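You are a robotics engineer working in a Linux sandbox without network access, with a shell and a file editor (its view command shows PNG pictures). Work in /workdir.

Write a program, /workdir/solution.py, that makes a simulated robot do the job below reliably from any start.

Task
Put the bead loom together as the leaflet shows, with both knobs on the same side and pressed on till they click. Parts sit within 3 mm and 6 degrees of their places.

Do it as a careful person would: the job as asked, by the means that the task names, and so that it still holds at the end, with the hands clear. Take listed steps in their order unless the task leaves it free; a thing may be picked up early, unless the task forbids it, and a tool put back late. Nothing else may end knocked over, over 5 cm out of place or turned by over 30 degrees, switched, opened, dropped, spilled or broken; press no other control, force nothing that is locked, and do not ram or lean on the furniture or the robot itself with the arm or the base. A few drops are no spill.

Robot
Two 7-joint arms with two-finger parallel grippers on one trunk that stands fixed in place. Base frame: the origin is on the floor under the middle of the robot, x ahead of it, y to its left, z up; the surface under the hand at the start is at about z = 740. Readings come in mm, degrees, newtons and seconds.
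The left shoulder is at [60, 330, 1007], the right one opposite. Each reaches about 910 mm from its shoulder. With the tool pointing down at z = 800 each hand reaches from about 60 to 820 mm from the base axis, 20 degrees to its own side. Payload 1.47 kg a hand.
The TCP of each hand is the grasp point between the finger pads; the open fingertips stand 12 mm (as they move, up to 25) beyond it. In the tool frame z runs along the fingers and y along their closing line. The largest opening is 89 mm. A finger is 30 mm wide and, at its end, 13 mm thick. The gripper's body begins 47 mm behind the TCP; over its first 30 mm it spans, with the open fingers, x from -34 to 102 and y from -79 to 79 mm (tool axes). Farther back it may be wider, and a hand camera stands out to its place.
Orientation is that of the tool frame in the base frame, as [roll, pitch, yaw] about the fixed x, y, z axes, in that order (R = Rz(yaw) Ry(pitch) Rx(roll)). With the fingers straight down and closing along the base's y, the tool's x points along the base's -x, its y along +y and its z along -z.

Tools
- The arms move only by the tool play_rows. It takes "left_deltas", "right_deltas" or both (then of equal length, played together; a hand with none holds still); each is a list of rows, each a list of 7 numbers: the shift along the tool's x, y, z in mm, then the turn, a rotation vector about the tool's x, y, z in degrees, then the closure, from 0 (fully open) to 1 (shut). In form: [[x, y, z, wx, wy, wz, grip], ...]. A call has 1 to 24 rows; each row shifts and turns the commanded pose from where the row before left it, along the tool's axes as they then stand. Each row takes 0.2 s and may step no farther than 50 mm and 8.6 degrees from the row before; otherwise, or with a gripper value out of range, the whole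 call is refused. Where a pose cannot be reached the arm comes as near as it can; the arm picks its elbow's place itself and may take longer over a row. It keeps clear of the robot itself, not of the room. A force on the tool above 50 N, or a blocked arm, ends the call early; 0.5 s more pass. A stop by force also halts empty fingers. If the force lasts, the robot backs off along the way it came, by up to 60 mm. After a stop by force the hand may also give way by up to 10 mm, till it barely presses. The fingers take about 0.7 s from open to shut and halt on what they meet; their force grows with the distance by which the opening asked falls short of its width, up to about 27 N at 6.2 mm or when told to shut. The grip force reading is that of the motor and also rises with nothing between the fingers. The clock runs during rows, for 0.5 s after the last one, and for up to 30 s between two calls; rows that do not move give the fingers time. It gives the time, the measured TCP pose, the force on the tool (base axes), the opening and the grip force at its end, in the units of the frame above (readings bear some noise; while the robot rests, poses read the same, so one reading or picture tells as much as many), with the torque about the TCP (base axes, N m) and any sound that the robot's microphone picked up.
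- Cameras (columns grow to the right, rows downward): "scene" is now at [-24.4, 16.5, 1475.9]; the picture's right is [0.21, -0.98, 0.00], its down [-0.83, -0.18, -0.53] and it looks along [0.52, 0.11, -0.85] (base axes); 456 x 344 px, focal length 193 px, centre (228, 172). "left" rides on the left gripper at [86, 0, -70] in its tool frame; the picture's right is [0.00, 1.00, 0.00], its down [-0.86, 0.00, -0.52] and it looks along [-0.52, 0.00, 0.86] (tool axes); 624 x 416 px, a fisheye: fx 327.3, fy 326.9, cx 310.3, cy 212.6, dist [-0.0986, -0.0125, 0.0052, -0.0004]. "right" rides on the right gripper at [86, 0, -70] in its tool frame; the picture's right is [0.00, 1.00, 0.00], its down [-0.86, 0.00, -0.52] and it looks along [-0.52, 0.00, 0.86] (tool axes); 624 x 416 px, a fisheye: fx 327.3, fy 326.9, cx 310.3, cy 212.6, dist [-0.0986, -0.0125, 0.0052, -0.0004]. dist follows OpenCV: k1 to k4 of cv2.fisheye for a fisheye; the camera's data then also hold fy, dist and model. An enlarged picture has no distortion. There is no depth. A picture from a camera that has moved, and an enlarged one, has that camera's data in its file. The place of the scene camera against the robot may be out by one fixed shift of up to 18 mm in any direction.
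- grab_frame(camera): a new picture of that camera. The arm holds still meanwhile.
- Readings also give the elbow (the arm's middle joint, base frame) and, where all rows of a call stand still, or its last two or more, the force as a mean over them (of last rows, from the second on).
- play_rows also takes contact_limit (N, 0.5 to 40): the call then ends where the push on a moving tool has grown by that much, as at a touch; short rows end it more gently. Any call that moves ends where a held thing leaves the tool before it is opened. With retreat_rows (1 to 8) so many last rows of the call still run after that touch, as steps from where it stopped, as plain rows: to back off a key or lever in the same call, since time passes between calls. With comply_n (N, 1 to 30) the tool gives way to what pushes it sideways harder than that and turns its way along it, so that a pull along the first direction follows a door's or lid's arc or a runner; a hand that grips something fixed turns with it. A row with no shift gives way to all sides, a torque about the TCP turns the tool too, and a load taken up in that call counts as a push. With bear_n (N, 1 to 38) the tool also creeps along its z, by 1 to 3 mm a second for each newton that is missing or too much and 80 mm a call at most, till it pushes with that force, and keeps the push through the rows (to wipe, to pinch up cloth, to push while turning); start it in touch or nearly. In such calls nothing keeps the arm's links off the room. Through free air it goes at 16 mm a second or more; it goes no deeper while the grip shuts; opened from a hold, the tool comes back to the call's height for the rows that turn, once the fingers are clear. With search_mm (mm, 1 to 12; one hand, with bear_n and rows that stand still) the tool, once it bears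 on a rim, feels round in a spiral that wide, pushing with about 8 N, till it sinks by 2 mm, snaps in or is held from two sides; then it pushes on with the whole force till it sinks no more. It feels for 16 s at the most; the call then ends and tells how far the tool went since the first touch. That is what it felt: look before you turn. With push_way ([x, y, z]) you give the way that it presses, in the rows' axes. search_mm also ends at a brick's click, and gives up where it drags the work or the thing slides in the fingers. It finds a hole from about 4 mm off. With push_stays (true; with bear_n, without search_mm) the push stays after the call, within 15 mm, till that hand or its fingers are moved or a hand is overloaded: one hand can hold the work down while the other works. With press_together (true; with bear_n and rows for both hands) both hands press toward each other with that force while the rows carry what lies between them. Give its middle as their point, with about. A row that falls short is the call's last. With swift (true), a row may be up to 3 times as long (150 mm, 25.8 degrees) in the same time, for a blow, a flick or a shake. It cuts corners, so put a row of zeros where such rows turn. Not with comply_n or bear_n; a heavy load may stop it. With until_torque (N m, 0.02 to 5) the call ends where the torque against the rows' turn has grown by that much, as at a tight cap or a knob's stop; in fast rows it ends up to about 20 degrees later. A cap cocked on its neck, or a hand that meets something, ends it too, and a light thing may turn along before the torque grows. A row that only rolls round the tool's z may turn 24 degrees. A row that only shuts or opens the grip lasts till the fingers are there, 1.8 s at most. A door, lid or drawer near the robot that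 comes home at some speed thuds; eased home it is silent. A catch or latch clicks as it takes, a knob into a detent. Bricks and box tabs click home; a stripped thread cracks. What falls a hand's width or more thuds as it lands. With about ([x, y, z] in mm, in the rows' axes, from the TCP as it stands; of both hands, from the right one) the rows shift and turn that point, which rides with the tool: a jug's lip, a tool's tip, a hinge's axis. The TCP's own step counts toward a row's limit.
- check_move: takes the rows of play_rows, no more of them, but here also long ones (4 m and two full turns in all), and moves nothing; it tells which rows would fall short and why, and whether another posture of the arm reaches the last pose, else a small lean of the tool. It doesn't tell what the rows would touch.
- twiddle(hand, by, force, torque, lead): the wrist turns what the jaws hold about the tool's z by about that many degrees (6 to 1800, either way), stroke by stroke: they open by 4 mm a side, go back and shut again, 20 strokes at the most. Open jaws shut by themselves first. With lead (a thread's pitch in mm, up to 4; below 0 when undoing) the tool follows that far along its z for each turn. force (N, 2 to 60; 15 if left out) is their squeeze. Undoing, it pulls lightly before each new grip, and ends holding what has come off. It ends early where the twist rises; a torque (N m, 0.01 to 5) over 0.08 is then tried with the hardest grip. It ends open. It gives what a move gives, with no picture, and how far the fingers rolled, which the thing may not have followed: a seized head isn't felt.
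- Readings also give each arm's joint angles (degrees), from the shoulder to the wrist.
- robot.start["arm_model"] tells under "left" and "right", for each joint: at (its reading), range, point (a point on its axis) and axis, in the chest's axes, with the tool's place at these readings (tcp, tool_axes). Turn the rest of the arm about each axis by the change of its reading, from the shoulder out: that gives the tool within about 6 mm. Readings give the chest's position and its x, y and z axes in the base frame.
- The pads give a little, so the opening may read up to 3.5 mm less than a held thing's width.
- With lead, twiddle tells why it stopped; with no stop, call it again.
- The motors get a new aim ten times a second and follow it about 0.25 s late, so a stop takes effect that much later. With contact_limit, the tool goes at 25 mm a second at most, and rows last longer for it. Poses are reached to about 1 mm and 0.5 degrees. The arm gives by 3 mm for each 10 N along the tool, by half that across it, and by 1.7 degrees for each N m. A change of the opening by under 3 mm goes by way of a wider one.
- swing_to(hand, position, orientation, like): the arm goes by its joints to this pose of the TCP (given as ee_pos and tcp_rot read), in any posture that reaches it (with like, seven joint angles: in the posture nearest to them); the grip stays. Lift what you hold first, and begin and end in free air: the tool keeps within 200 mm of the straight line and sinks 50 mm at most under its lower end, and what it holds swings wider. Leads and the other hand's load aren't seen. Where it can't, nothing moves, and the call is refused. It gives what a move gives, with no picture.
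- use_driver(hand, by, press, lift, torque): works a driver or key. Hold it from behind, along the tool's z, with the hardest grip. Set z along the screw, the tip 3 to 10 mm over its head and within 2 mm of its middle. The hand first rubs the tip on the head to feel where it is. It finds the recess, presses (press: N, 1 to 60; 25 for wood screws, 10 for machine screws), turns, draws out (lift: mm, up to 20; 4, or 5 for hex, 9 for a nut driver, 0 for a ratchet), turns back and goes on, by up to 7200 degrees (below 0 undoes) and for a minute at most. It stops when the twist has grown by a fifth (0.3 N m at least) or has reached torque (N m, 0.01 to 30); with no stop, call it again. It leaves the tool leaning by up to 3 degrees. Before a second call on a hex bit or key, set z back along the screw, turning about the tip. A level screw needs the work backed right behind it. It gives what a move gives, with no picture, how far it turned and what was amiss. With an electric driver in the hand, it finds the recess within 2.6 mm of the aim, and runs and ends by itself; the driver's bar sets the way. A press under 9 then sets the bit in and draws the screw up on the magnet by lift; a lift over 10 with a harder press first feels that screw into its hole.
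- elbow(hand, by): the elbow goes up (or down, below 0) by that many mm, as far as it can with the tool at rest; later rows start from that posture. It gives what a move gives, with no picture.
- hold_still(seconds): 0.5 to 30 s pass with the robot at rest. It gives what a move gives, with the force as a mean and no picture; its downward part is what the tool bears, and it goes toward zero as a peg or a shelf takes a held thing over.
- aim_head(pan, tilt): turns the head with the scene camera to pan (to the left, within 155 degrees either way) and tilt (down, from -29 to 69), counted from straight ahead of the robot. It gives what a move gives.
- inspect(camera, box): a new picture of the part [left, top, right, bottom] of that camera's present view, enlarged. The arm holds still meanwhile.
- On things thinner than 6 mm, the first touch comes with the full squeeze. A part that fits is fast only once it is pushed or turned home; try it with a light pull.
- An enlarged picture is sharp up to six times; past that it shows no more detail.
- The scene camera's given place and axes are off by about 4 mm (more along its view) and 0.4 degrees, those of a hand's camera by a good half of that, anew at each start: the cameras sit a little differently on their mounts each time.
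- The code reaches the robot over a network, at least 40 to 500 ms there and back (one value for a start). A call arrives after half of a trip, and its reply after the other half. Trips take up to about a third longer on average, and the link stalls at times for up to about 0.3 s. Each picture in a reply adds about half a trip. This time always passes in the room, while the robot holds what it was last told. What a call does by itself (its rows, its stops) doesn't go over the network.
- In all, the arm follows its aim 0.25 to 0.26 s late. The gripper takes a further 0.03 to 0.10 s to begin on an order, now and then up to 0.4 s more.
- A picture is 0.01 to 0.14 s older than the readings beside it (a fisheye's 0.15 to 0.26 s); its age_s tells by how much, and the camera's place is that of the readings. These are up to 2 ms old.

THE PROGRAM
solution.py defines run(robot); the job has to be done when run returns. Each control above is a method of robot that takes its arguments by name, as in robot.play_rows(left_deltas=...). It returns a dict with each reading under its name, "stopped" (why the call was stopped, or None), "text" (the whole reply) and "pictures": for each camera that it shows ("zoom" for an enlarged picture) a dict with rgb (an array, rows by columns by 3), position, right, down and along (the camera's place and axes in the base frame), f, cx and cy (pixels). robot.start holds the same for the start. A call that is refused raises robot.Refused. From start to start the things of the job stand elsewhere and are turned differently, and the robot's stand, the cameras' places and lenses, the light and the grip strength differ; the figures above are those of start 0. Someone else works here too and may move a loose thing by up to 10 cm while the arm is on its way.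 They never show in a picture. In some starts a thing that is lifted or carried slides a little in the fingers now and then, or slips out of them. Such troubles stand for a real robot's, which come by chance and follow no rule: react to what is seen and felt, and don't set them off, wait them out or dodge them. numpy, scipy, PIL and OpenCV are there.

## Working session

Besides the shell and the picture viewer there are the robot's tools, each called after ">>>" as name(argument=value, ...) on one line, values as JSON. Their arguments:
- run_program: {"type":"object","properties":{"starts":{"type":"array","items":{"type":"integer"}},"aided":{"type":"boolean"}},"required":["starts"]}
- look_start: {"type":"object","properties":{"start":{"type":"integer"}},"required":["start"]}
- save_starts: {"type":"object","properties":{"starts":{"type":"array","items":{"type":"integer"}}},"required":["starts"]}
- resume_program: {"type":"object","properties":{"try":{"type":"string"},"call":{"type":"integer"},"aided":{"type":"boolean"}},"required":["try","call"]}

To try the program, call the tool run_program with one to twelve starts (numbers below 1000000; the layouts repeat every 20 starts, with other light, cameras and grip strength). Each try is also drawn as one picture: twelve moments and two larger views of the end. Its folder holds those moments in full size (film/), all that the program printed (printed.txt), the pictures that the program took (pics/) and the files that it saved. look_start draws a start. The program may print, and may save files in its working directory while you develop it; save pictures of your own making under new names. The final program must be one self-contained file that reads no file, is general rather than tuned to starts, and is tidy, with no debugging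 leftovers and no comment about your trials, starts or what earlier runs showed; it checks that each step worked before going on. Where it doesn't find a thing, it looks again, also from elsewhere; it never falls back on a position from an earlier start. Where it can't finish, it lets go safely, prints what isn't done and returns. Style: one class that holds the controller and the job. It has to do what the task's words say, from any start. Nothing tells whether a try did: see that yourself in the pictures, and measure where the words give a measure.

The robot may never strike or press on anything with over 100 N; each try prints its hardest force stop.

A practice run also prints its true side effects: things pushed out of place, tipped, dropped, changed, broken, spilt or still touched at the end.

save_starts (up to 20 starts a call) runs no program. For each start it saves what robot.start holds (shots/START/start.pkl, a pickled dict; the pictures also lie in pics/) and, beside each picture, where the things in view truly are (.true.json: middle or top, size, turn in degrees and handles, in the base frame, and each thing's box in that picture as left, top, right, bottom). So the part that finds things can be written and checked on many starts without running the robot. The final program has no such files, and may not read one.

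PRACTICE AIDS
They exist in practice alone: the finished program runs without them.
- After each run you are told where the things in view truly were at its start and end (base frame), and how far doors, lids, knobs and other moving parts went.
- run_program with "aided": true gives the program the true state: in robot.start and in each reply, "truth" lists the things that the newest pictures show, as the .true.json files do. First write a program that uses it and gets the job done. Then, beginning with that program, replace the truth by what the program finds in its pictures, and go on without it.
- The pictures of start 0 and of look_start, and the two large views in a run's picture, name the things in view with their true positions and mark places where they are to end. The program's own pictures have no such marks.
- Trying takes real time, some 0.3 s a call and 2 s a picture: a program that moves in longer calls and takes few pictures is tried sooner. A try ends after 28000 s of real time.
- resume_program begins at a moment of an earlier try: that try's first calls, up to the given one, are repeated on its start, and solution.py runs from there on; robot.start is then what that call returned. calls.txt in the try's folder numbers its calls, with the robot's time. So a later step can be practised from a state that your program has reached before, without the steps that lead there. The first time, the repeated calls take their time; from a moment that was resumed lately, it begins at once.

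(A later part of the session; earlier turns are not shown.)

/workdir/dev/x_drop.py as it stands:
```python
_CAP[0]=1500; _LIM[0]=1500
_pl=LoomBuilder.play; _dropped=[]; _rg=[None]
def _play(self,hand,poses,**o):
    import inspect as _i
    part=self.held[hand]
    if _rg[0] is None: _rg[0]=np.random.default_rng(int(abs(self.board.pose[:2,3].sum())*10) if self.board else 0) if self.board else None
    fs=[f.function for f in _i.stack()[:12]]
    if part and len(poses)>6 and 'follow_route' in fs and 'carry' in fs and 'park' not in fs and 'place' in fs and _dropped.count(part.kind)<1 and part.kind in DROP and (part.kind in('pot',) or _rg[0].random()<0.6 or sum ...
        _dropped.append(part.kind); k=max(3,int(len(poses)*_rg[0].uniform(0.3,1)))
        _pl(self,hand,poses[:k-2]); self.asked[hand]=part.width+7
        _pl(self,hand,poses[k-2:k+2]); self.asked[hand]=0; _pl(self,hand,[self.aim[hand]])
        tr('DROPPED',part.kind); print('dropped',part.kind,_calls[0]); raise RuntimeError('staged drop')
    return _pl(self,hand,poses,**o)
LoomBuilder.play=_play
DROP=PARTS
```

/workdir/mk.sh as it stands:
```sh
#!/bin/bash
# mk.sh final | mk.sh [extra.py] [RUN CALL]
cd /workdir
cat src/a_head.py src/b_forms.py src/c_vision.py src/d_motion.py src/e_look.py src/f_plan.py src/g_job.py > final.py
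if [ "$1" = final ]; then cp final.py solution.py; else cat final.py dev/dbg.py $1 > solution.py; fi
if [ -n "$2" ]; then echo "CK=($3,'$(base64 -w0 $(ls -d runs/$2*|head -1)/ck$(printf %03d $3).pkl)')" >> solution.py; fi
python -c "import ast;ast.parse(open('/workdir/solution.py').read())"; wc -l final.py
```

```bash
cd /workdir && cat src/d_motion.py src/e_look.py
```

```text
class LoomBuilder:
    """Drives the robot and does the job. A step that goes wrong raises RuntimeError and is tried anew."""

    def __init__(self, robot):
        self.robot = robot
        self.reading = robot.start
        self.aim = {hand: self.tool(hand) for hand in SIGN}
        self.asked = {hand: WIDEST for hand in SIGN}
        self.held = {hand: None for hand in SIGN}
        self.mount = {hand: np.eye(4) for hand in SIGN}
        self.wide = {hand: view_of(robot.start["pictures"][hand]) for hand in SIGN}
        self.tint = {}
        self.table = 740.0
        self.spots = None
        self.things = []
        self.board = None
        self.slots = []
        self.shunned = []
        self.clicked = False
        self.in_doubt = False
        self.trouble_spot = None
        self.random = np.random.default_rng(0)

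    # Readings and the room

    def tool(self, hand):
        pose = shift(*self.reading[hand + "_ee_pos"])
        pose[:3, :3] = Rotation.from_euler("xyz", self.reading[hand + "_tcp_rot"], degrees=True).as_matrix()
        return pose

    def width(self, hand):
        return self.reading[hand + "_grip_width"]

    def load(self, hand, tool):
        """The shapes that move with a hand."""
        part = self.held[hand]
        return gripper(tool, self.width(hand)) + ([(part.form, tool @ part.in_tool)] if part else [])

    def holder(self, part):
        return next((hand for hand in SIGN if self.held[hand] is part), None)

    def surroundings(self, hand):
        return self.obstacles() + self.load(OTHER[hand], self.tool(OTHER[hand]))

    def obstacles(self, *without):
        skipped = [id(thing) for thing in without + tuple(self.held.values())]
        return [(thing.form, thing.pose) for thing in self.things if id(thing) not in skipped]

    def clearance(self, shapes, obstacles):
        return min(gap(shapes, obstacles), min(lowest(*item) for item in shapes) - self.table)

    # Moving

    def rows(self, hand, poses):
        closure = 1 - self.asked[hand] / WIDEST
        return [[*map(float, step_of(inv(before) @ after)), float(closure)]
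                for before, after in zip([self.aim[hand]] + poses, poses)]

    def note(self, reply):
        self.reading = reply
        self.clicked |= "snap" in reply["text"] or "heard: click" in reply["text"]
        for hand, part in self.held.items():
            if part:
                part.pose = self.tool(hand) @ part.in_tool
        return reply["stopped"]

    def play(self, hand, poses, **options):
        """Runs through the poses, one a row, and tells why it stopped early, if it did."""
        for first in range(0, len(poses), 24):
            batch = poses[first:first + 24]
            stopped = self.note(self.robot.play_rows(**{hand + "_deltas": self.rows(hand, batch)}, **options))
            miss = step_of(inv(batch[-1]) @ self.tool(hand))
            if stopped or norm(miss[:3]) > 8 or norm(miss[3:]) > 5:
                self.aim[hand] = self.tool(hand)
                return stopped or "it fell short"
            self.aim[hand] = batch[-1]
        return None

    def spaced(self, hand, poses, stride, swivel=7.0):
        """Fills in the way through the poses with steps of at most stride mm and swivel degrees."""
        steps = []
        for before, after in zip([self.aim[hand]] + poses, poses):
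            step = step_of(inv(before) @ after)
            count = int(max(norm(step[:3]) / stride, norm(step[3:]) / swivel, 0.001) + 0.999)
            steps += [before @ motion(step * (index + 1) / count) for index in range(count)]
        return steps

    def glide(self, hand, goal, stride=15.0, **options):
        """Goes straight to a pose nearby."""
        return self.play(hand, self.spaced(hand, [goal], stride, min(stride, 7.0)), **options)

    def swing(self, hand, goal, like=None):
        angles = Rotation.from_matrix(goal[:3, :3]).as_euler("xyz", degrees=True)
        like = self.reading[hand + "_joint angles"] if like is None else like
        try:
            stopped = self.note(self.robot.swing_to(hand=hand, position=goal[:3, 3].tolist(),
                                                    orientation=angles.tolist(), like=[float(q) for q in like]))
        except self.robot.Refused:
            return False
        self.aim[hand] = self.tool(hand) if stopped else goal
        return not stopped

    def set_opening(self, hand, opening):
        self.asked[hand] = opening
        self.play(hand, [self.aim[hand]])

    def reachable(self, hand, poses):
        chosen = poses[::-1][::-(-len(poses) // 24)][::-1]
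        try:
            return "fall short" not in self.robot.check_move(**{hand + "_deltas": self.rows(hand, chosen)})["text"]
        except self.robot.Refused:
            return False

    def route(self, hand, goal, spin, bow, margin):
        """Poses from the hand's aim to the goal, raised as far as is needed to clear everything, or None."""
        start = self.aim[hand]
        yaw, lean, last_lean = yaw_of(start), lean_of(start), lean_of(goal)
        way = goal[:3, 3] - start[:3, 3]
        count = int(max((norm(way) + abs(bow)) / 20, (abs(spin) + norm(last_lean - lean)) / 6)) + 1
        obstacles = self.surroundings(hand)
        poses, lifts = [], []
        for share in np.linspace(0, 1, count + 1):
            pose = (shift(*start[:3, 3] + share * way + (bow * np.sin(np.pi * share), 0, 0))
                    @ turn(z=yaw + share * spin) @ turn(*lean + share * (last_lean - lean)) @ DOWN)
            lift = 0.0
            while (short := margin - self.clearance(self.load(hand, shift(z=lift) @ pose), obstacles)) > 0:
                lift += max(short, 4.0 + lift / 8)
                if pose[2, 3] + lift > self.table + 420:
                    return None
            poses.append(pose)
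            lifts.append(lift)
        apart = np.abs(np.subtract.outer(np.arange(count + 1), np.arange(count + 1)))
        lifts = (np.array(lifts) - 12 * np.maximum(apart - 1, 0)).max(1)
        return [shift(z=lift) @ pose for lift, pose in zip(lifts, poses)] + [goal]

    def follow_route(self, hand, goal, then=()):
        """Takes a hand round everything to the goal, in a posture from which it also reaches the poses in `then`."""
        start = self.aim[hand] = self.tool(hand)
        sweep = wrap(posture(hand, goal).heading - posture(hand, start).heading)
        spins = wrap(yaw_of(goal) - yaw_of(start)) + np.array([0, -360, 360])
        rolls = np.abs(self.reading[hand + "_joint angles"][6] + SIGN[hand] * (spins - sweep))
        for bow, (_, spin) in product((0, 120, -120), sorted(zip(rolls[rolls < 230], spins[rolls < 230]))):
            poses = self.route(hand, goal, spin, bow, 14.0 if self.held[hand] else 25.0)
            if poses and self.reachable(hand, poses + list(then)):
                steps = self.spaced(hand, poses, *((21.0, 7.0) if self.held[hand] else (40.0, 8.0)))
                stopped = self.play(hand, steps + [goal] * 2)
                if self.reading["stopped"]:
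                    raise RuntimeError(f"the {hand} hand was stopped on its way: {stopped}")
                return not stopped
        return False

    def is_twisted(self, hand):
        angles = self.reading[hand + "_joint angles"]
        return abs(angles[2]) > 45 or abs(angles[4]) > 100 or angles[5] < 0

    def travel(self, hand, goal, then=()):
        """Follows a route to the goal, if need be after untwisting the arm. Tells whether there was one."""
        if self.follow_route(hand, goal, then):
            return True
        if self.is_twisted(hand):
            self.park(hand)
            return self.follow_route(hand, goal, then)
        return False

    def park(self, hand):
        """Takes a hand out to its own side, above everything, and its arm into an easy posture."""
        goal = shift(400, 460 * SIGN[hand], self.table + 280) @ turn(z=180) @ DOWN
        if norm(self.aim[hand][:3, 3] - goal[:3, 3]) > 5 and not self.follow_route(hand, goal):
            self.glide(hand, shift(z=max(self.table + 340 - self.aim[hand][2, 3], 1)) @ self.aim[hand], 25.0)
            if self.tool(hand)[2, 3] > self.table + 200:
                self.swing(hand, shift(z=60) @ goal, EASY)
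            if not self.follow_route(hand, goal):
                raise RuntimeError(f"the {hand} hand found no way out")
        if self.is_twisted(hand):
            self.swing(hand, goal, EASY)

    def standoff(self, hand, tool):
        """The nearest pose behind a tool pose from which the hand can rise freely."""
        poses, obstacles = [tool @ shift(z=-back) for back in (45, 80, 120, 160)], self.surroundings(hand)
        return next((pose for pose in poses if all(gap(self.load(hand, shift(z=rise) @ pose), obstacles, 6.0) > 4
                                                   for rise in range(0, 150, 15))), poses[0])
    # Looking

    def box_round(self, hand, thing):
        """A square about a thing in a hand camera's picture, or None if the thing fills most of the picture."""
        size = np.array(self.wide[hand].rgb.shape[1::-1])
        pixels = project(self.wide[hand], moved(thing.pose, thing.form.points), self.tool(hand) @ LENS @ turn(z=90))
        pixels = np.clip(pixels, 0, size)
        half = max(np.ptp(pixels, axis=0).max() / 2 + 25, 70)
        middle = np.clip((pixels.min(0) + pixels.max(0)) / 2, half, size - half)
        return np.r_[middle - half, middle + half].astype(int).tolist() if half < 0.45 * size.min() else None

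    def shoot(self, hand, thing=None):
        """A view by a hand's camera: the whole of it, or enlarged to a thing."""
        if box := thing and self.box_round(hand, thing):
            view = view_of(self.robot.inspect(camera=hand, box=box)["pictures"]["zoom"])
        else:
            view = view_of(self.robot.grab_frame(camera=hand)["pictures"][hand])
        if hand not in self.tint:
            self.tint[hand] = np.median(chroma(view.rgb[60:260, 180:440]), axis=(0, 1))
        view.hand, view.lens, view.given = hand, self.tool(hand) @ LENS, view.camera
        view.labels = colour_labels(view.rgb, self.tint[hand])
        view.blockers = [item for side in SIGN for item in gripper(self.tool(side), self.width(side))]
        self.remount([view])
        return view

    def remount(self, views):
        for view in views:
            view.camera = view.lens @ self.mount[view.hand] @ inv(view.lens) @ view.given

    def look_at(self, hand, point, away, yaw, tilt=-31.0):
        """Points a camera at a point from some mm away, tilted from straight down, with about the given yaw."""
        yaws = yaw + np.arange(-180, 180, 20)
        tools = np.array([shift(*point) @ turn(z=angle) @ DOWN @ turn(y=tilt) @ shift(z=-away) @ inv(LENS)
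                          for angle in yaws])
        obstacles = self.surroundings(hand)
        costs = strain(hand, tools) + jostle(hand, tools, self.tool(OTHER[hand])) + np.abs(yaws - yaw) / 40
        free = [tools[index] for index in np.argsort(costs)
                if costs[index] < 7 and self.clearance(self.load(hand, tools[index]), obstacles) > 25]
        return any(self.travel(hand, tool) for tool in free[:3])

    def look_round(self, point, away, thing=None):
        """Views of a point from three sides, taken by free hands, the nearer one first."""
        views = []
        for hand in sorted(SIGN, key=lambda hand: -SIGN[hand] * (point[1] - 20)):
            if len(views) < 3 and not self.held[hand]:
                self.park(OTHER[hand])
                self.set_opening(hand, WIDEST)
                for yaw, tilt in ((80, -40), (180, 0), (270, -35)):
                    if self.look_at(hand, point, away, yaw * SIGN[hand], tilt):
                        views.append(self.shoot(hand, thing))
        return views

    def overview(self, stations):
        """Whole views from high above some stations on the left half of the table, and likewise on the right."""
        views = []
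        for hand, side in SIGN.items():
            if not self.held[hand]:
                self.set_opening(hand, WIDEST)
                for x, y, yaw in stations:
                    if self.look_at(hand, (x, y * side, self.table), 430, yaw * side, 0):
                        views.append(self.shoot(hand))
            self.park(hand)
        return views

    # Knowing where things are

    def all_of(self, kind):
        return [thing for thing in self.things if thing.kind == kind]

    def others_than(self, *things):
        return [(other.form, other.pose) for other in self.things if all(other is not thing for thing in things)]

    def missing(self):
        return [kind for kind, count in COUNTS.items() for _ in range(count - len(self.all_of(kind)))]

    def add(self, kind, pose):
        thing = SimpleNamespace(kind=kind, form=FORMS[kind], pose=pose, slot=None)
        self.things.append(thing)
        return thing

    def forget(self, thing):
        """Strikes a thing that is not where it was off the list, so that it is looked for again."""
        self.things = [other for other in self.things if other is not thing]
        self.trouble_spot = np.r_[moved(thing.pose, thing.form.middle)[:2], self.table + 10]
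        if thing.slot:
            thing.slot.part = None

    def relocate(self, thing, pose):
        if thing is self.board:
            for part in self.things:
                if part.slot:
                    part.pose = pose @ inv(thing.pose) @ part.pose
        if hand := self.holder(thing):
            thing.in_tool = inv(self.tool(hand)) @ pose
        thing.pose = pose

    def measure(self, thing, views, play=RESTING):
        """Fits a thing near its pose, takes the fit over if the pictures bear it out, and tells whether they do."""
        form, others, twins = thing.form, self.others_than(thing), thing.kind == "roller"
        best = best_fit(views, form, thing.pose, play, others, twins)
        for x, y in ((6, 0), (-6, 0), (0, 6), (0, -6)):
            if best.share < form.sure + 0.2:
                again = best_fit(views, form, shift(x, y) @ thing.pose, play, others, twins, (4, 2, 1, 0.6))
                best = again if again.share > best.share + 0.06 else best
        if best.share > form.sure:
            self.relocate(thing, best.pose)
        return best.share > form.sure

    def measure_loom(self, views):
        """Measures the board, if possible as one body with the sides that stand in it."""
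        loom = [self.board] + [side for side in self.all_of("side") if side.slot]
        if len(loom) > 1:
            one = fit(views, [(thing.form, thing.pose) for thing in loom], RESTING, self.others_than(*loom))
            if one.share > 0.65:
                self.relocate(self.board, one.pose)
                return True
        return self.measure(self.board, views)

    def sketch(self, form, views, images, spots, stance, height, play):
        """A rough pose, found by colour alone, of a thing in about a stance at about a height; or None."""
        lying = shift(z=self.table + height - lowest(form, stance)) @ stance
        poses = guesses(views, images, form, lying, spots, self.random)
        if not len(poses):
            return None
        noise, wild = np.array((3 + form.radius / 8,) * 2 + (0, 0, 0, 14)), np.array([4, 4, 6, 12, 12, 8])
        pose, score = search(views, images, form, poses, np.eye(3), noise, self.random)
        for reach in (2.5, 0.7) * (play is FREE):
            poses = scattered(form, np.tile(pose, (800, 1, 1)), np.eye(3), reach * wild, self.random)
            pose, score = search(views, images, form, np.vstack([poses, [pose]]), np.eye(3), wild, self.random)
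        return pose if score > 0.2 else None

    def appraise(self, kind, views, images, known, pose, play, askew):
        """Fits a rough pose to the edges and rates it. One that floats or is sunk in something rates low."""
        form = FORMS[kind]
        for _ in range(3 if play is FREE else 1):
            pose = lid_first(views, pose) if kind == "pot" and askew else pose
            one = best_fit(views, form, pose, play, known, askew or kind == "roller", (5, 3, 1.5, 1))
            pose = one.pose
        height = lowest(form, pose) - self.table
        floats = height > 3 and gap([(form, pose)], known) > 4
        sunk = min(height, gap([(form, pose)], [item for item in known if item[0] is not FORMS["stand"]])) < -4
        one.merit = (agreement(views, images, form, pose[None])[0] + one.share - 0.08 * (play is FREE)
                     - 0.3 * (askew and (floats or sunk)))
        return one

    def find(self, kind, views, spots, askew=False):
        """The likeliest fit in the views of a thing of a kind that is not yet known, or None.

        A thing that may have fallen is also looked for in other stances, on the board, and leaning on something.
        """
        form = FORMS[kind]
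        known = [(other.form, other.pose) for other in self.things if not (kind == "board" and other.slot)]
        hiding = [item for item in known if kind != "roller" or item[0] is not FORMS["stand"]]
        images = [evidence(view, form, hiding) for view in views]
        trials = [(*form.stances[0], RESTING)]
        if askew:
            trials += [(*form.stances[1], RESTING)] + [(stance, 14, RESTING) for stance, _ in form.stances]
            trials += [(stance, height, FREE) for stance, _ in form.stances for height in (4, 14, 30, 55)]
        found = []
        for stance, height, play in trials:
            for _ in range(3 if play is RESTING else 1):
                if (pose := self.sketch(form, views, images, spots, stance, height, play)) is not None:
                    found.append(self.appraise(kind, views, images, known, pose, play, askew))
                    if found[-1].share > 0.6:
                        break
        found.sort(key=lambda one: -one.merit)
        found += [self.appraise(kind, views, images, known, one.pose, FREE, askew) for one in found[:3] * askew]
        return max(found, key=lambda one: one.merit, default=None)

    def survey(self):
        """Looks the table over, from further stations if need be, till the things of the job are known."""
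        views = []
        for stations in STATIONS:
            views += self.overview(stations)
            self.spots = table_top(views, self.table)
            for kind in self.missing():
                found = kind != "stand" and self.find(kind, views, self.spots)
                if found and found.share >= min(FORMS[kind].sure, 0.3):
                    self.add(kind, found.pose)
            if set(self.missing()) <= {"cup", "stand"}:
                break
        return views

    def add_stands(self):
        """The sides stand in a rest and the rollers lie in a cradle, each midway between its two parts."""
        for kind in ("side", "roller"):
            poses = [part.pose for part in self.all_of(kind)]
            if len(poses) == 2 and norm(poses[0][:3, 3] - poses[1][:3, 3]) < 75:
                x, y, _ = (poses[0][:3, 3] + poses[1][:3, 3]) / 2
                self.add("stand", shift(x, y, self.table) @ turn(z=bearing(poses[0][:, 0])))

    def review(self, views):
        """Forgets the things in whose place the views show the bare table."""
        for thing in list(self.things):
            if thing.kind != "leaflet" and not thing.slot and not self.holder(thing):
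                core = moved(thing.pose, thing.form.core)
                labels = np.array([lookup(view.labels, project(view, core)) for view in views])
                if (labels == 0).sum() > max(0.6 * has_colour(labels, thing.form).sum(), len(core) / 2):
                    self.forget(thing)

    def seek(self):
        """Looks for what is missing: first round the spot of the last trouble, then over the whole table."""
        views = []
        for stations in [None] * (self.trouble_spot is not None) + STATIONS:
            views += self.overview(stations) if stations else self.look_round(self.trouble_spot, 330)
            table_top(views, self.table)
            self.review(views)
            for kind in self.missing():
                if rough := self.find(kind, views, self.spots, kind in PARTS):
                    self.examine(kind, rough.pose)
            if not set(self.missing()) & {"board", *PARTS}:
                break
        self.trouble_spot = None

    def examine(self, kind, pose):
        """Takes a close look at what seems to be a missing thing, and adds the thing if it is one."""
        thing = self.add(kind, pose)
        if kind not in PARTS and kind != "board":
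            return
        middle = moved(pose, thing.form.middle)
        try:
            views = self.look_round(middle, 170 + thing.form.radius / 2, thing)
        finally:
            self.things.pop()
        found = views and self.find(kind, views, self.spots[norm(self.spots - middle[:2]) < thing.form.radius + 30],
                                    kind in PARTS)
        if found and kind == "board":
            ends = [found.pose, found.pose @ turn(z=180)]
            self.relocate(self.board, max(ends, key=lambda end: end[:, 0] @ self.board.pose[:, 0]))
            if self.measure_loom(views):
                self.things.append(self.board)
        elif found and found.share > thing.form.sure - 0.1:
            self.add(kind, found.pose)

    def calibrate(self):
        """Views the board from several sides to learn how the cameras sit on their mounts and how high the table is."""
        views, board = [], self.board
        for hand, side in SIGN.items():
            for yaw, tilt in ((70, -45), (160, 15), (250, -45), (290, 0)):
                if self.look_at(hand, moved(board.pose, board.form.middle), 250, yaw * side, tilt):
                    views.append(self.shoot(hand, board))
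            self.park(hand)
        step, start = np.zeros(18), board.pose
        for reach in (8, 5, 3, 2, 1, 0.6, 0.6):
            matches = matches_of(views, [(board.form, board.pose)], self.others_than(board), reach)
            rows = [np.hstack([effects(match, start)]
                              + [-effects(match, match.view.lens) * (match.view.hand == hand) for hand in SIGN])
                    for match in matches]
            step = adjusted(step, (10, 10, 2, 0.05, 0.05, 10) + (3, 3, 3, 0.3, 0.3, 0.3) * 2, rows, matches)
            board.pose = start @ motion(step[:6])
            self.mount = {"left": motion(step[6:12]), "right": motion(step[12:])}
            self.remount(views)
        rise, self.table = board.pose[2, 3] - self.table, board.pose[2, 3]
        for thing in self.things:
            if thing is not board:
                thing.pose = shift(z=rise) @ thing.pose
        return self.measure(board, views)
```

```bash
cd /workdir && cat src/f_plan.py src/c_vision.py
```

```text
    # Planning

    def effort(self, hand, tools):
        """The strain of tool poses, raised near those where this hand has failed before."""
        costs = strain(hand, tools)
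        for failed, tool in self.shunned:
            if failed == hand:
                alike = (tools[..., :3, :3] * tool[:3, :3]).sum((-1, -2)) > 2.7
                costs = costs + 2.5 * (alike & (norm(tools[..., :3, 3] - tool[:3, 3]) < 80))
        return costs

    def stage(self, form, grips, pose, obstacles, margin=2.5):
        """The tool poses at which a part in a pose could be held, for each grip and symmetry, with their costs."""
        tools = (pose @ form.symmetries)[None] @ grips.tools[:, None]
        costs = np.full((2,) + tools.shape[:2], np.inf)
        near = [shape for shape in obstacles if gap([shape], [(form, pose)]) < 30]
        for width in set(grips.widths):
            corners = corners_of(width + SLACK, width)
            free = ((tools[..., 2, :3] @ corners.T).min(-1) + tools[..., 2, 3] > self.table + 1.2)
            free &= (grips.widths == width)[:, None] & (tools[..., 2, 2] < 0.1)
            for (other, place), x, y in product(near, (-12, 12), (-1, 1)):
                tips = tools[free][:, :3] @ (x, y * (width + SLACK + 13) / 2, fingertip(width + SLACK), 1)
                free[free] = distance(other, place, tips, 5.0) > margin
            costs[:, free] = [self.effort(hand, tools[free]) for hand in SIGN]
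        return SimpleNamespace(tools=tools, costs=costs, obstacles=obstacles, margin=margin,
                               checked=np.zeros(tools.shape[:2], bool))

    def crowding(self, tool, width, stage):
        """The cost of how near things the opened gripper comes on its way in; infinite if it would touch."""
        least = 10.0
        for back in (0, 20, 42, 10, 31):
            least = gap(gripper(tool @ shift(z=-back), width + SLACK), stage.obstacles, least)
            if least < stage.margin:
                return np.inf
        return (5 - least) / 10

    def plans(self, form, grips, stages, handicaps=(0, 0), limit=14.0):
        """Yields ways to hold a part through all stages, the cheapest first. Collisions are checked as needed."""
        base = grips.costs + np.array(handicaps, float)[:, None]
        totals, suits, grip = base + sum(stage.costs.min(2) for stage in stages), {}, 0
        while True:
            totals[:, grip] = base[:, grip] + sum(stage.costs[:, grip].min(1) for stage in stages)
            arm, grip = np.unravel_index(totals.argmin(), totals.shape)
            if totals[arm, grip] > limit or any(stage.checked.sum() > 900 for stage in stages):
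                return
            if grip not in suits:
                opened = gripper(grips.tools[grip], grips.widths[grip] + SLACK)
                suits[grip] = len(grips.tools) == 1 or gap(opened, [(form, UPRIGHT)], 4.0) > 3
                base[:, grip] += 0 if suits[grip] else np.inf
                continue
            chosen = [(stage, stage.costs[arm, grip].argmin()) for stage in stages]
            unchecked = [(stage, index) for stage, index in chosen if not stage.checked[grip, index]]
            for stage, index in unchecked[:1]:
                stage.checked[grip, index] = True
                stage.costs[:, grip, index] += self.crowding(stage.tools[grip, index], grips.widths[grip], stage)
            if not unchecked:
                yield SimpleNamespace(cost=totals[arm, grip], hand=list(SIGN)[arm], width=grips.widths[grip],
                                      grip=grips.tools[grip], rest=None, meeting=None,
                                      tools=[stage.tools[grip, index] for stage, index in chosen])
                base[arm, grip] = np.inf

    def only(self, hand):
        return np.array([0 if side == hand else np.inf for side in SIGN])

    def slot_pose(self, slot):
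        return (self.slot_pose(slot.host) if slot.host else self.board.pose) @ slot.local

    def slot_stage(self, part, slot, grips):
        """The stage at which a part is set into a slot. For a knob the other hand has to steady the loom nearby."""
        stage = self.stage(part.form, grips, self.slot_pose(slot), self.obstacles(part), 1.5)
        if slot.host:
            roller = self.slot_pose(slot.host)
            tower = shift(*(self.board.pose - roller)[:2, 3] * 0.37) @ roller @ shift(-38, 0, 8)
            holds = np.array([tower @ turn(x=lean) @ turn(z=yaw) @ DOWN for lean in (-30, 0, 30) for yaw in (90, -90)])
            for costs, hand in zip(stage.costs, SIGN):
                usable = costs < 10
                pairs = self.effort(OTHER[hand], holds) + jostle(hand, stage.tools[usable][:, None], holds)
                costs[usable] += pairs.min(1)
                costs[~usable] = np.inf
        return stage

    def source(self, part):
        """The grips open to a part, the stages that they must pass first, and the hands' handicaps."""
        if hand := self.holder(part):
            grips = SimpleNamespace(tools=inv(part.in_tool)[None], widths=np.array([part.width]), costs=np.zeros(1))
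            return grips, [], self.only(hand)
        return part.form.grips, [self.stage(part.form, part.form.grips, part.pose, self.obstacles(part))], np.zeros(2)

    def direct_plan(self, part, slot):
        grips, stages, handicaps = self.source(part)
        return next(self.plans(part.form, grips, stages + [self.slot_stage(part, slot, grips)], handicaps), None)

    def open_spots(self, part, count):
        """Some spots on the bare table, well within its rim and within reach, with room for a part and the fingers."""
        rim = cv2.convexHull(np.float32(self.spots))
        spots = self.random.permutation(self.spots[norm((self.spots - (400, 0)) / (190, 480)) < 1])[:300]
        spots = np.array([(x, y, self.table + 3) for x, y in spots if cv2.pointPolygonTest(rim, (x, y), True) > 70])
        room = np.min([norm(spots[:, None, :2] - moved(pose, form.points[::3])[:, :2]).min(1)
                       for form, pose in self.obstacles(part)], axis=0)
        costs = norm(spots - part.pose[:3, 3]) / 10 - np.minimum(room, part.form.radius + 70)
        return spots[np.argsort(costs)[:3 * count:3]] - (0, 0, 3)

    def table_plan(self, part, slot):
        """A plan to set a part down where and how it can be taken up anew for its slot."""
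        form, (grips, stages, handicaps) = part.form, self.source(part)
        home, obstacles = self.slot_stage(part, slot, form.grips), self.obstacles(part)
        before = grips.costs + handicaps[:, None] + sum(stage.costs.min(2) for stage in stages)
        options = []
        for spot, (stance, _) in product(self.open_spots(part, 14), form.stances):
            pose = shift(*spot) @ turn(z=self.random.uniform(0, 360)) @ shift(z=-lowest(form, stance)) @ stance
            down, up = (self.stage(form, some, pose, obstacles) for some in (grips, form.grips))
            cost = (before + down.costs.min(2)).min() + (form.grips.costs + up.costs.min(2) + home.costs.min(2)).min()
            options.append((cost, pose, down, up))
        plans = []
        for _, pose, down, up in sorted(options, key=lambda option: option[0])[:5]:
            first = next(self.plans(form, grips, stages + [down], handicaps), None)
            if first and (second := next(self.plans(form, form.grips, [up, home]), None)):
                first.cost, first.rest = first.cost + second.cost, pose
                plans.append(first)
        return min(plans, key=lambda plan: plan.cost, default=None)

    def meeting(self, part, giver, grip, other_grip, width):
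        """A pose of a part in the air at which both hands can hold it, and its cost."""
        spots = self.open_spots(part, 30)
        poses = np.tile(UPRIGHT, (8000, 1, 1))
        poses[:, :3, :3] = Rotation.random(len(poses), self.random).as_matrix()
        poses[:, :3, 3] = self.random.choice(spots, len(poses)) + (0, 0, 90)
        costs = (self.effort(giver, poses @ grip) + self.effort(OTHER[giver], poses @ other_grip)
                 + jostle(giver, poses @ grip, poses @ other_grip))
        pose = poses[costs.argmin()]
        while self.clearance([(part.form, pose)] + gripper(pose @ grip, WIDEST) + gripper(pose @ other_grip, width + SLACK)
                             + gripper(pose @ other_grip @ shift(z=-60), WIDEST), self.obstacles(part)) < 25:
            pose = shift(z=15) @ pose
        return pose, costs.min()

    def hand_plan(self, part, slot):
        """A plan to pass a part to the other hand, which can then take it to its slot."""
        form, (grips, stages, handicaps) = part.form, self.source(part)
        home, tools = self.slot_stage(part, slot, form.grips), form.symmetries[None] @ form.grips.tools[:, None]
        plans = []
        for giver in SIGN:
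            for first in islice(self.plans(form, grips, stages, handicaps + self.only(giver)), 0, 24, 6):
                costs = np.interp(tools[..., :3, 2] @ first.grip[:3, 2], (-1, -0.4, 0.3, 0.9), (3, 0, 0, 6))
                busy = [item for back in (0, 40) for item in gripper(first.grip @ shift(z=-back), first.width + SLACK)]
                air = SimpleNamespace(tools=tools, costs=np.array([costs, costs]), obstacles=busy, margin=4.0,
                                      checked=np.zeros(costs.shape, bool))
                if second := next(self.plans(form, form.grips, [air, home], self.only(OTHER[giver])), None):
                    first.meeting, cost = self.meeting(part, giver, first.grip, second.tools[0], second.width)
                    first.cost, first.second = first.cost + second.cost + cost, second
                    plans.append(first)
        return min(plans, key=lambda plan: plan.cost, default=None)

    def best_plan(self, part, slot):
        """The direct plan if it is an easy one, else the easiest of all, counting a second grip as an effort."""
        plans = [self.direct_plan(part, slot)]
        if not plans[0] or plans[0].cost > 9:
            plans.append(self.table_plan(part, slot))
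            if part.form.radius > 45:
                plans.append(self.hand_plan(part, slot))
        return min(filter(None, plans), key=lambda plan: plan.cost + 5 * (plan is not plans[0]), default=None)

    def pairing(self, slots):
        """The loose parts in the order that suits some slots of one kind best, and the cost of that."""
        parts = [part for part in self.all_of(slots[0].kind) if not part.slot]
        plans = [[self.direct_plan(part, slot) for slot in slots] for part in parts]
        costs = [[plan.cost if plan else 16 for plan in row] for row in plans]
        orders = [(sum(costs[index][place] * (1.2 - 0.2 * place) for place, index in enumerate(order)), order)
                  for order in permutations(range(len(parts)), min(len(parts), len(slots)))]
        cost, order = min(orders)
        return [parts[index] for index in order], cost

# Pictures

# Logarithms of red over green and of blue over green, counted from those of the table top.
HUES = {"table": (0, 0), "paper": (0.11, -0.11), "pale": (0.19, -0.25), "wood": (0.33, -0.42), "yellow": (0.28, -0.9),
        "orange": (0.8, -0.7), "red": (0.95, -0.02), "blue": (-0.2, 0.55), "green": (-0.35, -0.35)}
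HIDDEN = len(HUES)


def project(view, points, camera=None):
    """Pixels of points; those behind the camera land far outside the picture."""
    camera = view.camera if camera is None else camera
    right, down, along = camera[:3, :3].T @ (points.reshape(-1, 3) - camera[:3, 3]).T
    scale = 1 / np.maximum(along, 1e-3)
    if view.bend is not None:
        radius = np.sqrt(right * right + down * down) + 1e-6
        angle = np.arctan(radius * scale)
        scale = angle * np.polyval(view.bend, angle * angle) / radius
    pixels = np.stack([right * scale, down * scale], -1) * view.focal + view.centre
    return pixels.reshape(points.shape[:-1] + (2,))


def lookup(image, pixels):
    """An image's values at pixels; outside it, those of its border."""
    column = np.clip(pixels[..., 0] + 0.5, 0, image.shape[1] - 1).astype(int)
    row = np.clip(pixels[..., 1] + 0.5, 0, image.shape[0] - 1).astype(int)
    return image[row, column]


def chroma(rgb):
    return np.log((rgb[..., [0, 2]] + 4) / (rgb[..., 1:2] + 4))


def view_of(picture):
    axes = np.array([picture["right"], picture["down"], picture["along"]]).T
    camera = shift(*picture["position"])
    camera[:3, :3] = Rotation.from_matrix(axes).as_matrix()
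    fisheye = picture.get("model") == "fisheye"
    return SimpleNamespace(rgb=cv2.GaussianBlur(picture["rgb"].astype(np.float32), (0, 0), 0.7), camera=camera,
                           focal=np.array([picture["f"], picture["fy" if fisheye else "f"]]),
                           centre=np.array([picture["cx"], picture["cy"]]) - 0.5,
                           bend=np.r_[np.flip(picture["dist"]), 1] if fisheye else None)


def colour_labels(rgb, tint):
    """Each pixel's index in HUES; HIDDEN where it is black. The pot's beads count as green, a comb's spring as blue."""
    hues = chroma(rgb) - tint
    labels = np.argmin([((hues - hue) ** 2).sum(-1) for hue in HUES.values()], axis=0).astype(np.uint8)
    labels[(rgb.max(-1) < 0.4 * np.median(rgb.max(-1))) & (labels < 3) | (rgb.max(-1) < 20)] = HIDDEN
    for colour, highest in (("blue", 1), ("green", HIDDEN)):
        label, filled = list(HUES).index(colour), np.zeros_like(labels)
        for contour in cv2.findContours(np.uint8(labels == label), cv2.RETR_EXTERNAL, cv2.CHAIN_APPROX_SIMPLE)[0]:
            cv2.fillConvexPoly(filled, cv2.convexHull(contour), 1)
        labels[(filled > 0) & (labels <= highest)] = label
    labels[[0, -1]] = labels[:, [0, -1]] = HIDDEN
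    return labels


def has_colour(labels, form):
    return np.isin(labels, [list(HUES).index(colour) for colour in form.colours])


def covered_by(view, clouds):
    """The pixels within the convex hulls of some clouds of points."""
    mask = np.zeros(view.rgb.shape[:2], np.uint8)
    for points in clouds:
        points = points[(points - view.camera[:3, 3]) @ view.camera[:3, 2] > 20]
        if len(points) > 2:
            pixels = np.round(np.clip(project(view, points), -9000, 9000)).astype(np.int32)
            cv2.fillConvexPoly(mask, cv2.convexHull(pixels), 1)
    return cv2.dilate(mask, np.ones((5, 5))) > 0


def evidence(view, form, known):
    """For each pixel: 1 if it may show the form, -1 if it shows something else, 0 if that cannot be told."""
    own = has_colour(view.labels, form)
    values = np.where(own, 1.0, np.where(view.labels <= 1, -1.0, -0.4)).astype(np.float32)
    values[view.labels == HIDDEN] = 0
    for other, pose in view.blockers + known:
        covered = covered_by(view, [moved(pose, piece) for piece in other.pieces])
        if other is FORMS["leaflet"] or other is FINGER or other is PALM:
            values[covered] = 0
        else:
            values[covered & has_colour(view.labels, other)] = 0
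    values = cv2.GaussianBlur(values, (0, 0), 1.0)
    values[[0, -1]] = values[:, [0, -1]] = 0
    return values


def table_top(views, height):
    """Spots 8 mm apart on the table before the robot. The floor beyond it loses its colour in the views."""
    grid = np.stack(np.meshgrid(np.arange(100, 1100, 8.0), np.arange(-900, 900, 8.0), [height]), -1)[:, :, 0]
    labels = np.array([lookup(view.labels, project(view, grid)) for view in views])
    bare = cv2.erode(np.uint8((labels == 0).sum(0) > (labels == 1).sum(0)), np.ones((3, 3)))
    rim = max(cv2.findContours(bare, cv2.RETR_EXTERNAL, cv2.CHAIN_APPROX_SIMPLE)[0], key=cv2.contourArea)
    spots = grid[cv2.fillConvexPoly(np.zeros_like(bare), cv2.convexHull(rim), 1) > 0]
    for view in views:
        view.labels[(view.labels < 3) & ~covered_by(view, [spots])] = 0
    return spots[:, :2]


def agreement(views, images, form, poses):
    """For each pose, how well the form fills its colour in the views without being lost in it."""
    points = np.vstack([form.core, form.halo]) @ poses[:, :3, :3].transpose(0, 2, 1) + poses[:, None, :3, 3]
    values = np.array([lookup(image, project(view, points)) for view, image in zip(views, images)])
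    core, halo = values[..., :len(form.core)], values[..., len(form.core):]
    return (core.mean(2).sum(0) - 0.7 * np.maximum(halo, 0).mean(2).sum(0)) / (np.abs(core).mean(2).sum(0) + 0.5)


def scattered(form, poses, axes, noise, random):
    """The poses, each shifted and turned at random by about `noise`, six numbers in the given axes."""
    heart, steps = form.core.mean(0), random.normal(size=(len(poses), 6)) * noise
    result = poses.copy()
    result[:, :3, :3] = Rotation.from_rotvec(steps[:, 3:] @ axes.T, degrees=True).as_matrix() @ poses[:, :3, :3]
    result[:, :3, 3] += steps[:, :3] @ axes.T + (poses - result)[:, :3, :3] @ heart
    return result


def guesses(views, images, form, stance, spots, random):
    """Random poses in a stance that put some of the form over a spot where its colour shows."""
    spots = np.c_[spots, np.full(len(spots), moved(stance, form.core)[:, 2].mean())]
    values = np.array([lookup(image, project(view, spots)) for view, image in zip(views, images)])
    spots = spots[values.sum(0) > 0.25 * np.abs(values).sum(0) + 0.2]
    count = int(np.clip(8 * len(spots), 200, 1500)) if len(spots) else 0
    poses = np.tile(stance, (count, 1, 1))
    for pose in poses:
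        pose[:] = turn(z=random.uniform(0, 360)) @ pose
        pose[:2, 3] += (random.choice(spots) - moved(pose, random.choice(form.core)))[:2]
    return poses


def search(views, images, form, poses, axes, noise, random):
    """Breeds from some poses the one that agrees best with the colours, and gives its score too."""
    for spread in (1.0, 0.7, 0.5, 0.35, 0.25, 0.15, 0.1):
        best = poses[np.argsort(-agreement(views, images, form, poses))[:int(4 + 30 * spread)]]
        poses = np.vstack([best, scattered(form, np.repeat(best, 13, 0), axes, spread * np.array(noise), random)])
    scores = agreement(views, images, form, poses)
    return poses[scores.argmax()], scores.max()


def lid_first(views, pose):
    """A pot's pose, turned end for end if need be, so that its lid is where the beads show, or else out of sight."""
    lid = np.c_[circle(15), np.full(48, 34)]

    def speckle(end):
        return sum((chroma(lookup(view.rgb, project(view, moved(end, lid)))).std(0).sum() - 0.25)
                   * max(unit(view.camera[:3, 3] - end[:3, 3]) @ end[:3, 2] - 0.2, 0) for view in views)

    return max((pose, pose @ shift(z=34) @ DOWN), key=speckle)


def visible_edges(view, form, pose, others):
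    """The edge samples that the view should show: outlines and sharp creases with nothing before them."""
    edges = form.edges @ pose[:3, :3].T
    points = edges[:, 0] + pose[:3, 3]
    sight = unit(view.camera[:3, 3] - points)
    first, second = (edges[:, 2] * sight).sum(1), (edges[:, 3] * sight).sum(1)
    crease = (first > 0.15) & (second > 0.15) & ((edges[:, 2] * edges[:, 3]).sum(1) < 0.5)
    pixels = project(view, points)
    inside = ((pixels > 4) & (pixels < np.array(view.rgb.shape[1::-1]) - 5)).all(1)
    chosen = np.flatnonzero(((first * second < 0) | crease) & inside)
    room = norm(view.camera[:3, 3] - points[chosen])[:, None]
    ranges = np.hstack([np.minimum(np.geomspace(1.5, 130, 22), room - 40),
                        np.maximum(room - np.linspace(50, 150, 8), 1.5)])
    starts = points[chosen] + 0.7 * unit(edges[chosen, 2] + edges[chosen, 3])
    rays = (starts[:, None] + ranges[..., None] * sight[chosen, None]).reshape(-1, 3)
    free = distance(form, pose, rays, 1.0) > -0.1
    for other, place in view.blockers + others:
        free &= distance(other, place, rays, 2.0) > np.minimum(0.3 + 0.02 * ranges.ravel(), 1.5)
    return form.edges[chosen[free.reshape(-1, 30).all(1)]]


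def match_edges(view, form, pose, edges, reach):
    """Looks across each edge sample, about reach mm either way, for the form's edge in the picture.

    Offsets are shares of that reach; slopes tell how they change as the points move in the base frame.
    """
    points = moved(pose, edges[:, 0])
    pixels = project(view, points)
    along = unit(project(view, moved(pose, edges[:, 0] + 0.5 * edges[:, 1])) - pixels)
    across = along[:, ::-1] * (1, -1)
    outward = project(view, moved(pose, edges[:, 0] + 0.5 * (edges[:, 2] + edges[:, 3]))) - pixels
    across *= np.where((across * outward).sum(1) < 0, -1, 1)[:, None]
    slopes = ((project(view, points + 0.1 * np.eye(3)[:, None]) - pixels) * across).sum(-1).T / 0.1
    density = np.median(norm(slopes))
    span = max(reach * density, 2 + reach / 2)
    offsets = np.linspace(-span - 1, span + 1, 41)
    line = pixels[:, None] + offsets[:, None] * across[:, None]
    profile = sum(cv2.remap(view.rgb, (line + aside * along[:, None]).astype(np.float32), None, cv2.INTER_CUBIC,
                            borderMode=cv2.BORDER_REPLICATE) for aside in (-1, 0, 1)) / 3
    contrast = norm(np.gradient(profile, offsets, axis=1))
    owned = has_colour(lookup(view.labels, line - max(2.5, 0.7 * density) * across[:, None]), form)
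    peak = (contrast >= np.roll(contrast, 1, 1)) & (contrast >= np.roll(contrast, -1, 1)) & (np.abs(offsets) < span)
    merit = contrast * peak * np.where(owned, 1, 0.2) * np.exp(-(offsets / span) ** 2)
    rows, best = np.arange(len(edges)), np.clip(merit.argmax(1), 1, 39)
    before, top, after = (contrast[rows, best + step] for step in (-1, 0, 1))
    fraction = np.clip(0.5 * (before - after) / np.minimum(before - 2 * top + after, -1e-6), -1, 1)
    offset = offsets[best] + fraction * (offsets[1] - offsets[0])
    found = (top > 2.5) & peak[rows, best]
    return SimpleNamespace(view=view, points=points[found], slopes=slopes[found] / span, offsets=offset[found] / span,
                           owned=owned[rows, best][found], count=len(edges))


def matches_of(views, shapes, others, reach):
    matches = []
    for view, (form, pose) in product(views, shapes):
        edges = visible_edges(view, form, pose, others + [shape for shape in shapes if shape[1] is not pose])
        if len(edges):
            matches.append(match_edges(view, form, pose, edges, reach))
    return matches


def effects(match, frame):
    """How the matched edges move for each mm and degree that the thing moves in the frame's axes."""
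    turning = np.radians(np.cross(match.points - frame[:3, 3], match.slopes))
    return np.hstack([match.slopes @ frame[:3, :3], turning @ frame[:3, :3]])


def adjusted(step, play, rows, matches):
    """One round of least squares in which wrong matches count for little and the step stays within about `play`."""
    offsets = np.concatenate([match.offsets for match in matches])
    trust = np.concatenate([np.where(match.owned, 400, 80) / max(match.count, 25) for match in matches])
    rows, play, change = np.vstack(rows), np.array(play, float), np.zeros(len(step))
    for scale in (1.0, 0.5, 0.35, 0.25, 0.25):
        weights = trust / (1 + ((offsets - rows @ change) / scale) ** 2)
        change = np.linalg.solve((rows.T * weights) @ rows + np.diag(play ** -2),
                                 rows.T @ (weights * offsets) - step / play ** 2)
    return step + change


def fit(views, shapes, play, others, reaches=(7, 4, 2, 1, 0.6), frame=None):
    """Fits some shapes as one body to the views' edges. It may move by about `play`, six numbers in the frame's axes.

    Left out, the frame is level, with its x towards the first view's camera.
    Gives the first shape's pose, the share of the edges that the pictures bear out, and the number of edges in view.
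    """
    if frame is None:
        middle = moved(shapes[0][1], shapes[0][0].middle)
        frame = shift(*middle) @ turn(z=bearing(views[0].camera[:3, 3] - middle))
    step, fitted = np.zeros(6), shapes
    for reach in reaches:
        if not (matches := matches_of(views, fitted, others, reach)):
            return SimpleNamespace(pose=shapes[0][1], share=0.0, count=0)
        step = adjusted(step, play, [effects(match, frame @ shift(*step[:3])) for match in matches], matches)
        fitted = [(form, frame @ motion(step) @ inv(frame) @ pose) for form, pose in shapes]
    matches = matches_of(views, fitted, others, 0.8)
    count = sum(match.count for match in matches)
    good = sum((match.owned & (np.abs(match.offsets) < 0.6)).sum() for match in matches)
    return SimpleNamespace(pose=fitted[0][1], share=good / (count + 3), count=count)


def support(one):
    """How far a fit's matched edges outweigh those that it misses."""
    return (one.share - 0.4) * (one.count + 1)


def best_fit(views, form, pose, play, others, twins=False, reaches=(7, 4, 2, 1, 0.6)):
    """The best of the fits from a pose and, if asked, from its twins, which have to be clearly better."""
    fits = [fit(views, [(form, pose @ twin)], play, others, reaches) for twin in [UPRIGHT] + form.twins * twins]
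    return max(fits, key=lambda one: support(one) - 0.08 * one.count * (one is not fits[0]))
```

```bash
cd /workdir && cp -r src src_025 && ./mk.sh dev/x_drop.py && cat dev/tv.sh dev/sv.py dev/ed.py
```

```text
1675 final.py
#!/bin/bash
# tv.sh RUN FROM TO [pattern]
f=$(ls -d /workdir/runs/$1*|head -1)/trace.txt
awk -v a=$2 -v b=$3 '$1>=a && $1<=b' $f | sed 's/  */ /g; s/^ *\([0-9]*\) [0-9.]* [0-9]* /\1 /; s/play_ //; s/stopped in //; s/\[ /[/g; s/ \]/]/g; s/-0\.0\b/0/g; s/\.0\b//g' | if [ -z "$Q" ]; then sed 's/ q \[[^]]*\]//; s/ T \[[^]]*\]//'; else cat; fi | grep -e "${4:-.}" | cut -c1-${W:-200}
# sv.py COLS SCALE RUN:CALL[l|n] ...
exec(open('/workdir/dev/offl.py').read())
ims=[]
for a in sys.argv[3:]:
    r,c=a.split(':'); m=c[-1] if c[-1] in 'ln' else ''; v=vat(r,int(c.rstrip('ln')))
    ims.append(draw(v,[] if m else v.items,float(sys.argv[2]),m=='l'))
tile(ims,int(sys.argv[1]))
def sub(f,a,b):
    f='/workdir/src/'+f; s=open(f).read(); assert s.count(a)==1,(f,s.count(a),a); open(f,'w').write(s.replace(a,b))
def meth(f,name,new):
    """replace a method (or function) by new text"""
    import re
    f='/workdir/src/'+f; s=open(f).read()
    m=re.search(r'^( *)def '+name+r'\(.*?(?=\n+\1(?:def |# )|\n+(?:def |class |[A-Z]+ =)|\n*\Z)',s,re.S|re.M); assert m,name
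    open(f,'w').write(s[:m.start()]+new.strip('\n')+s[m.end():])
```

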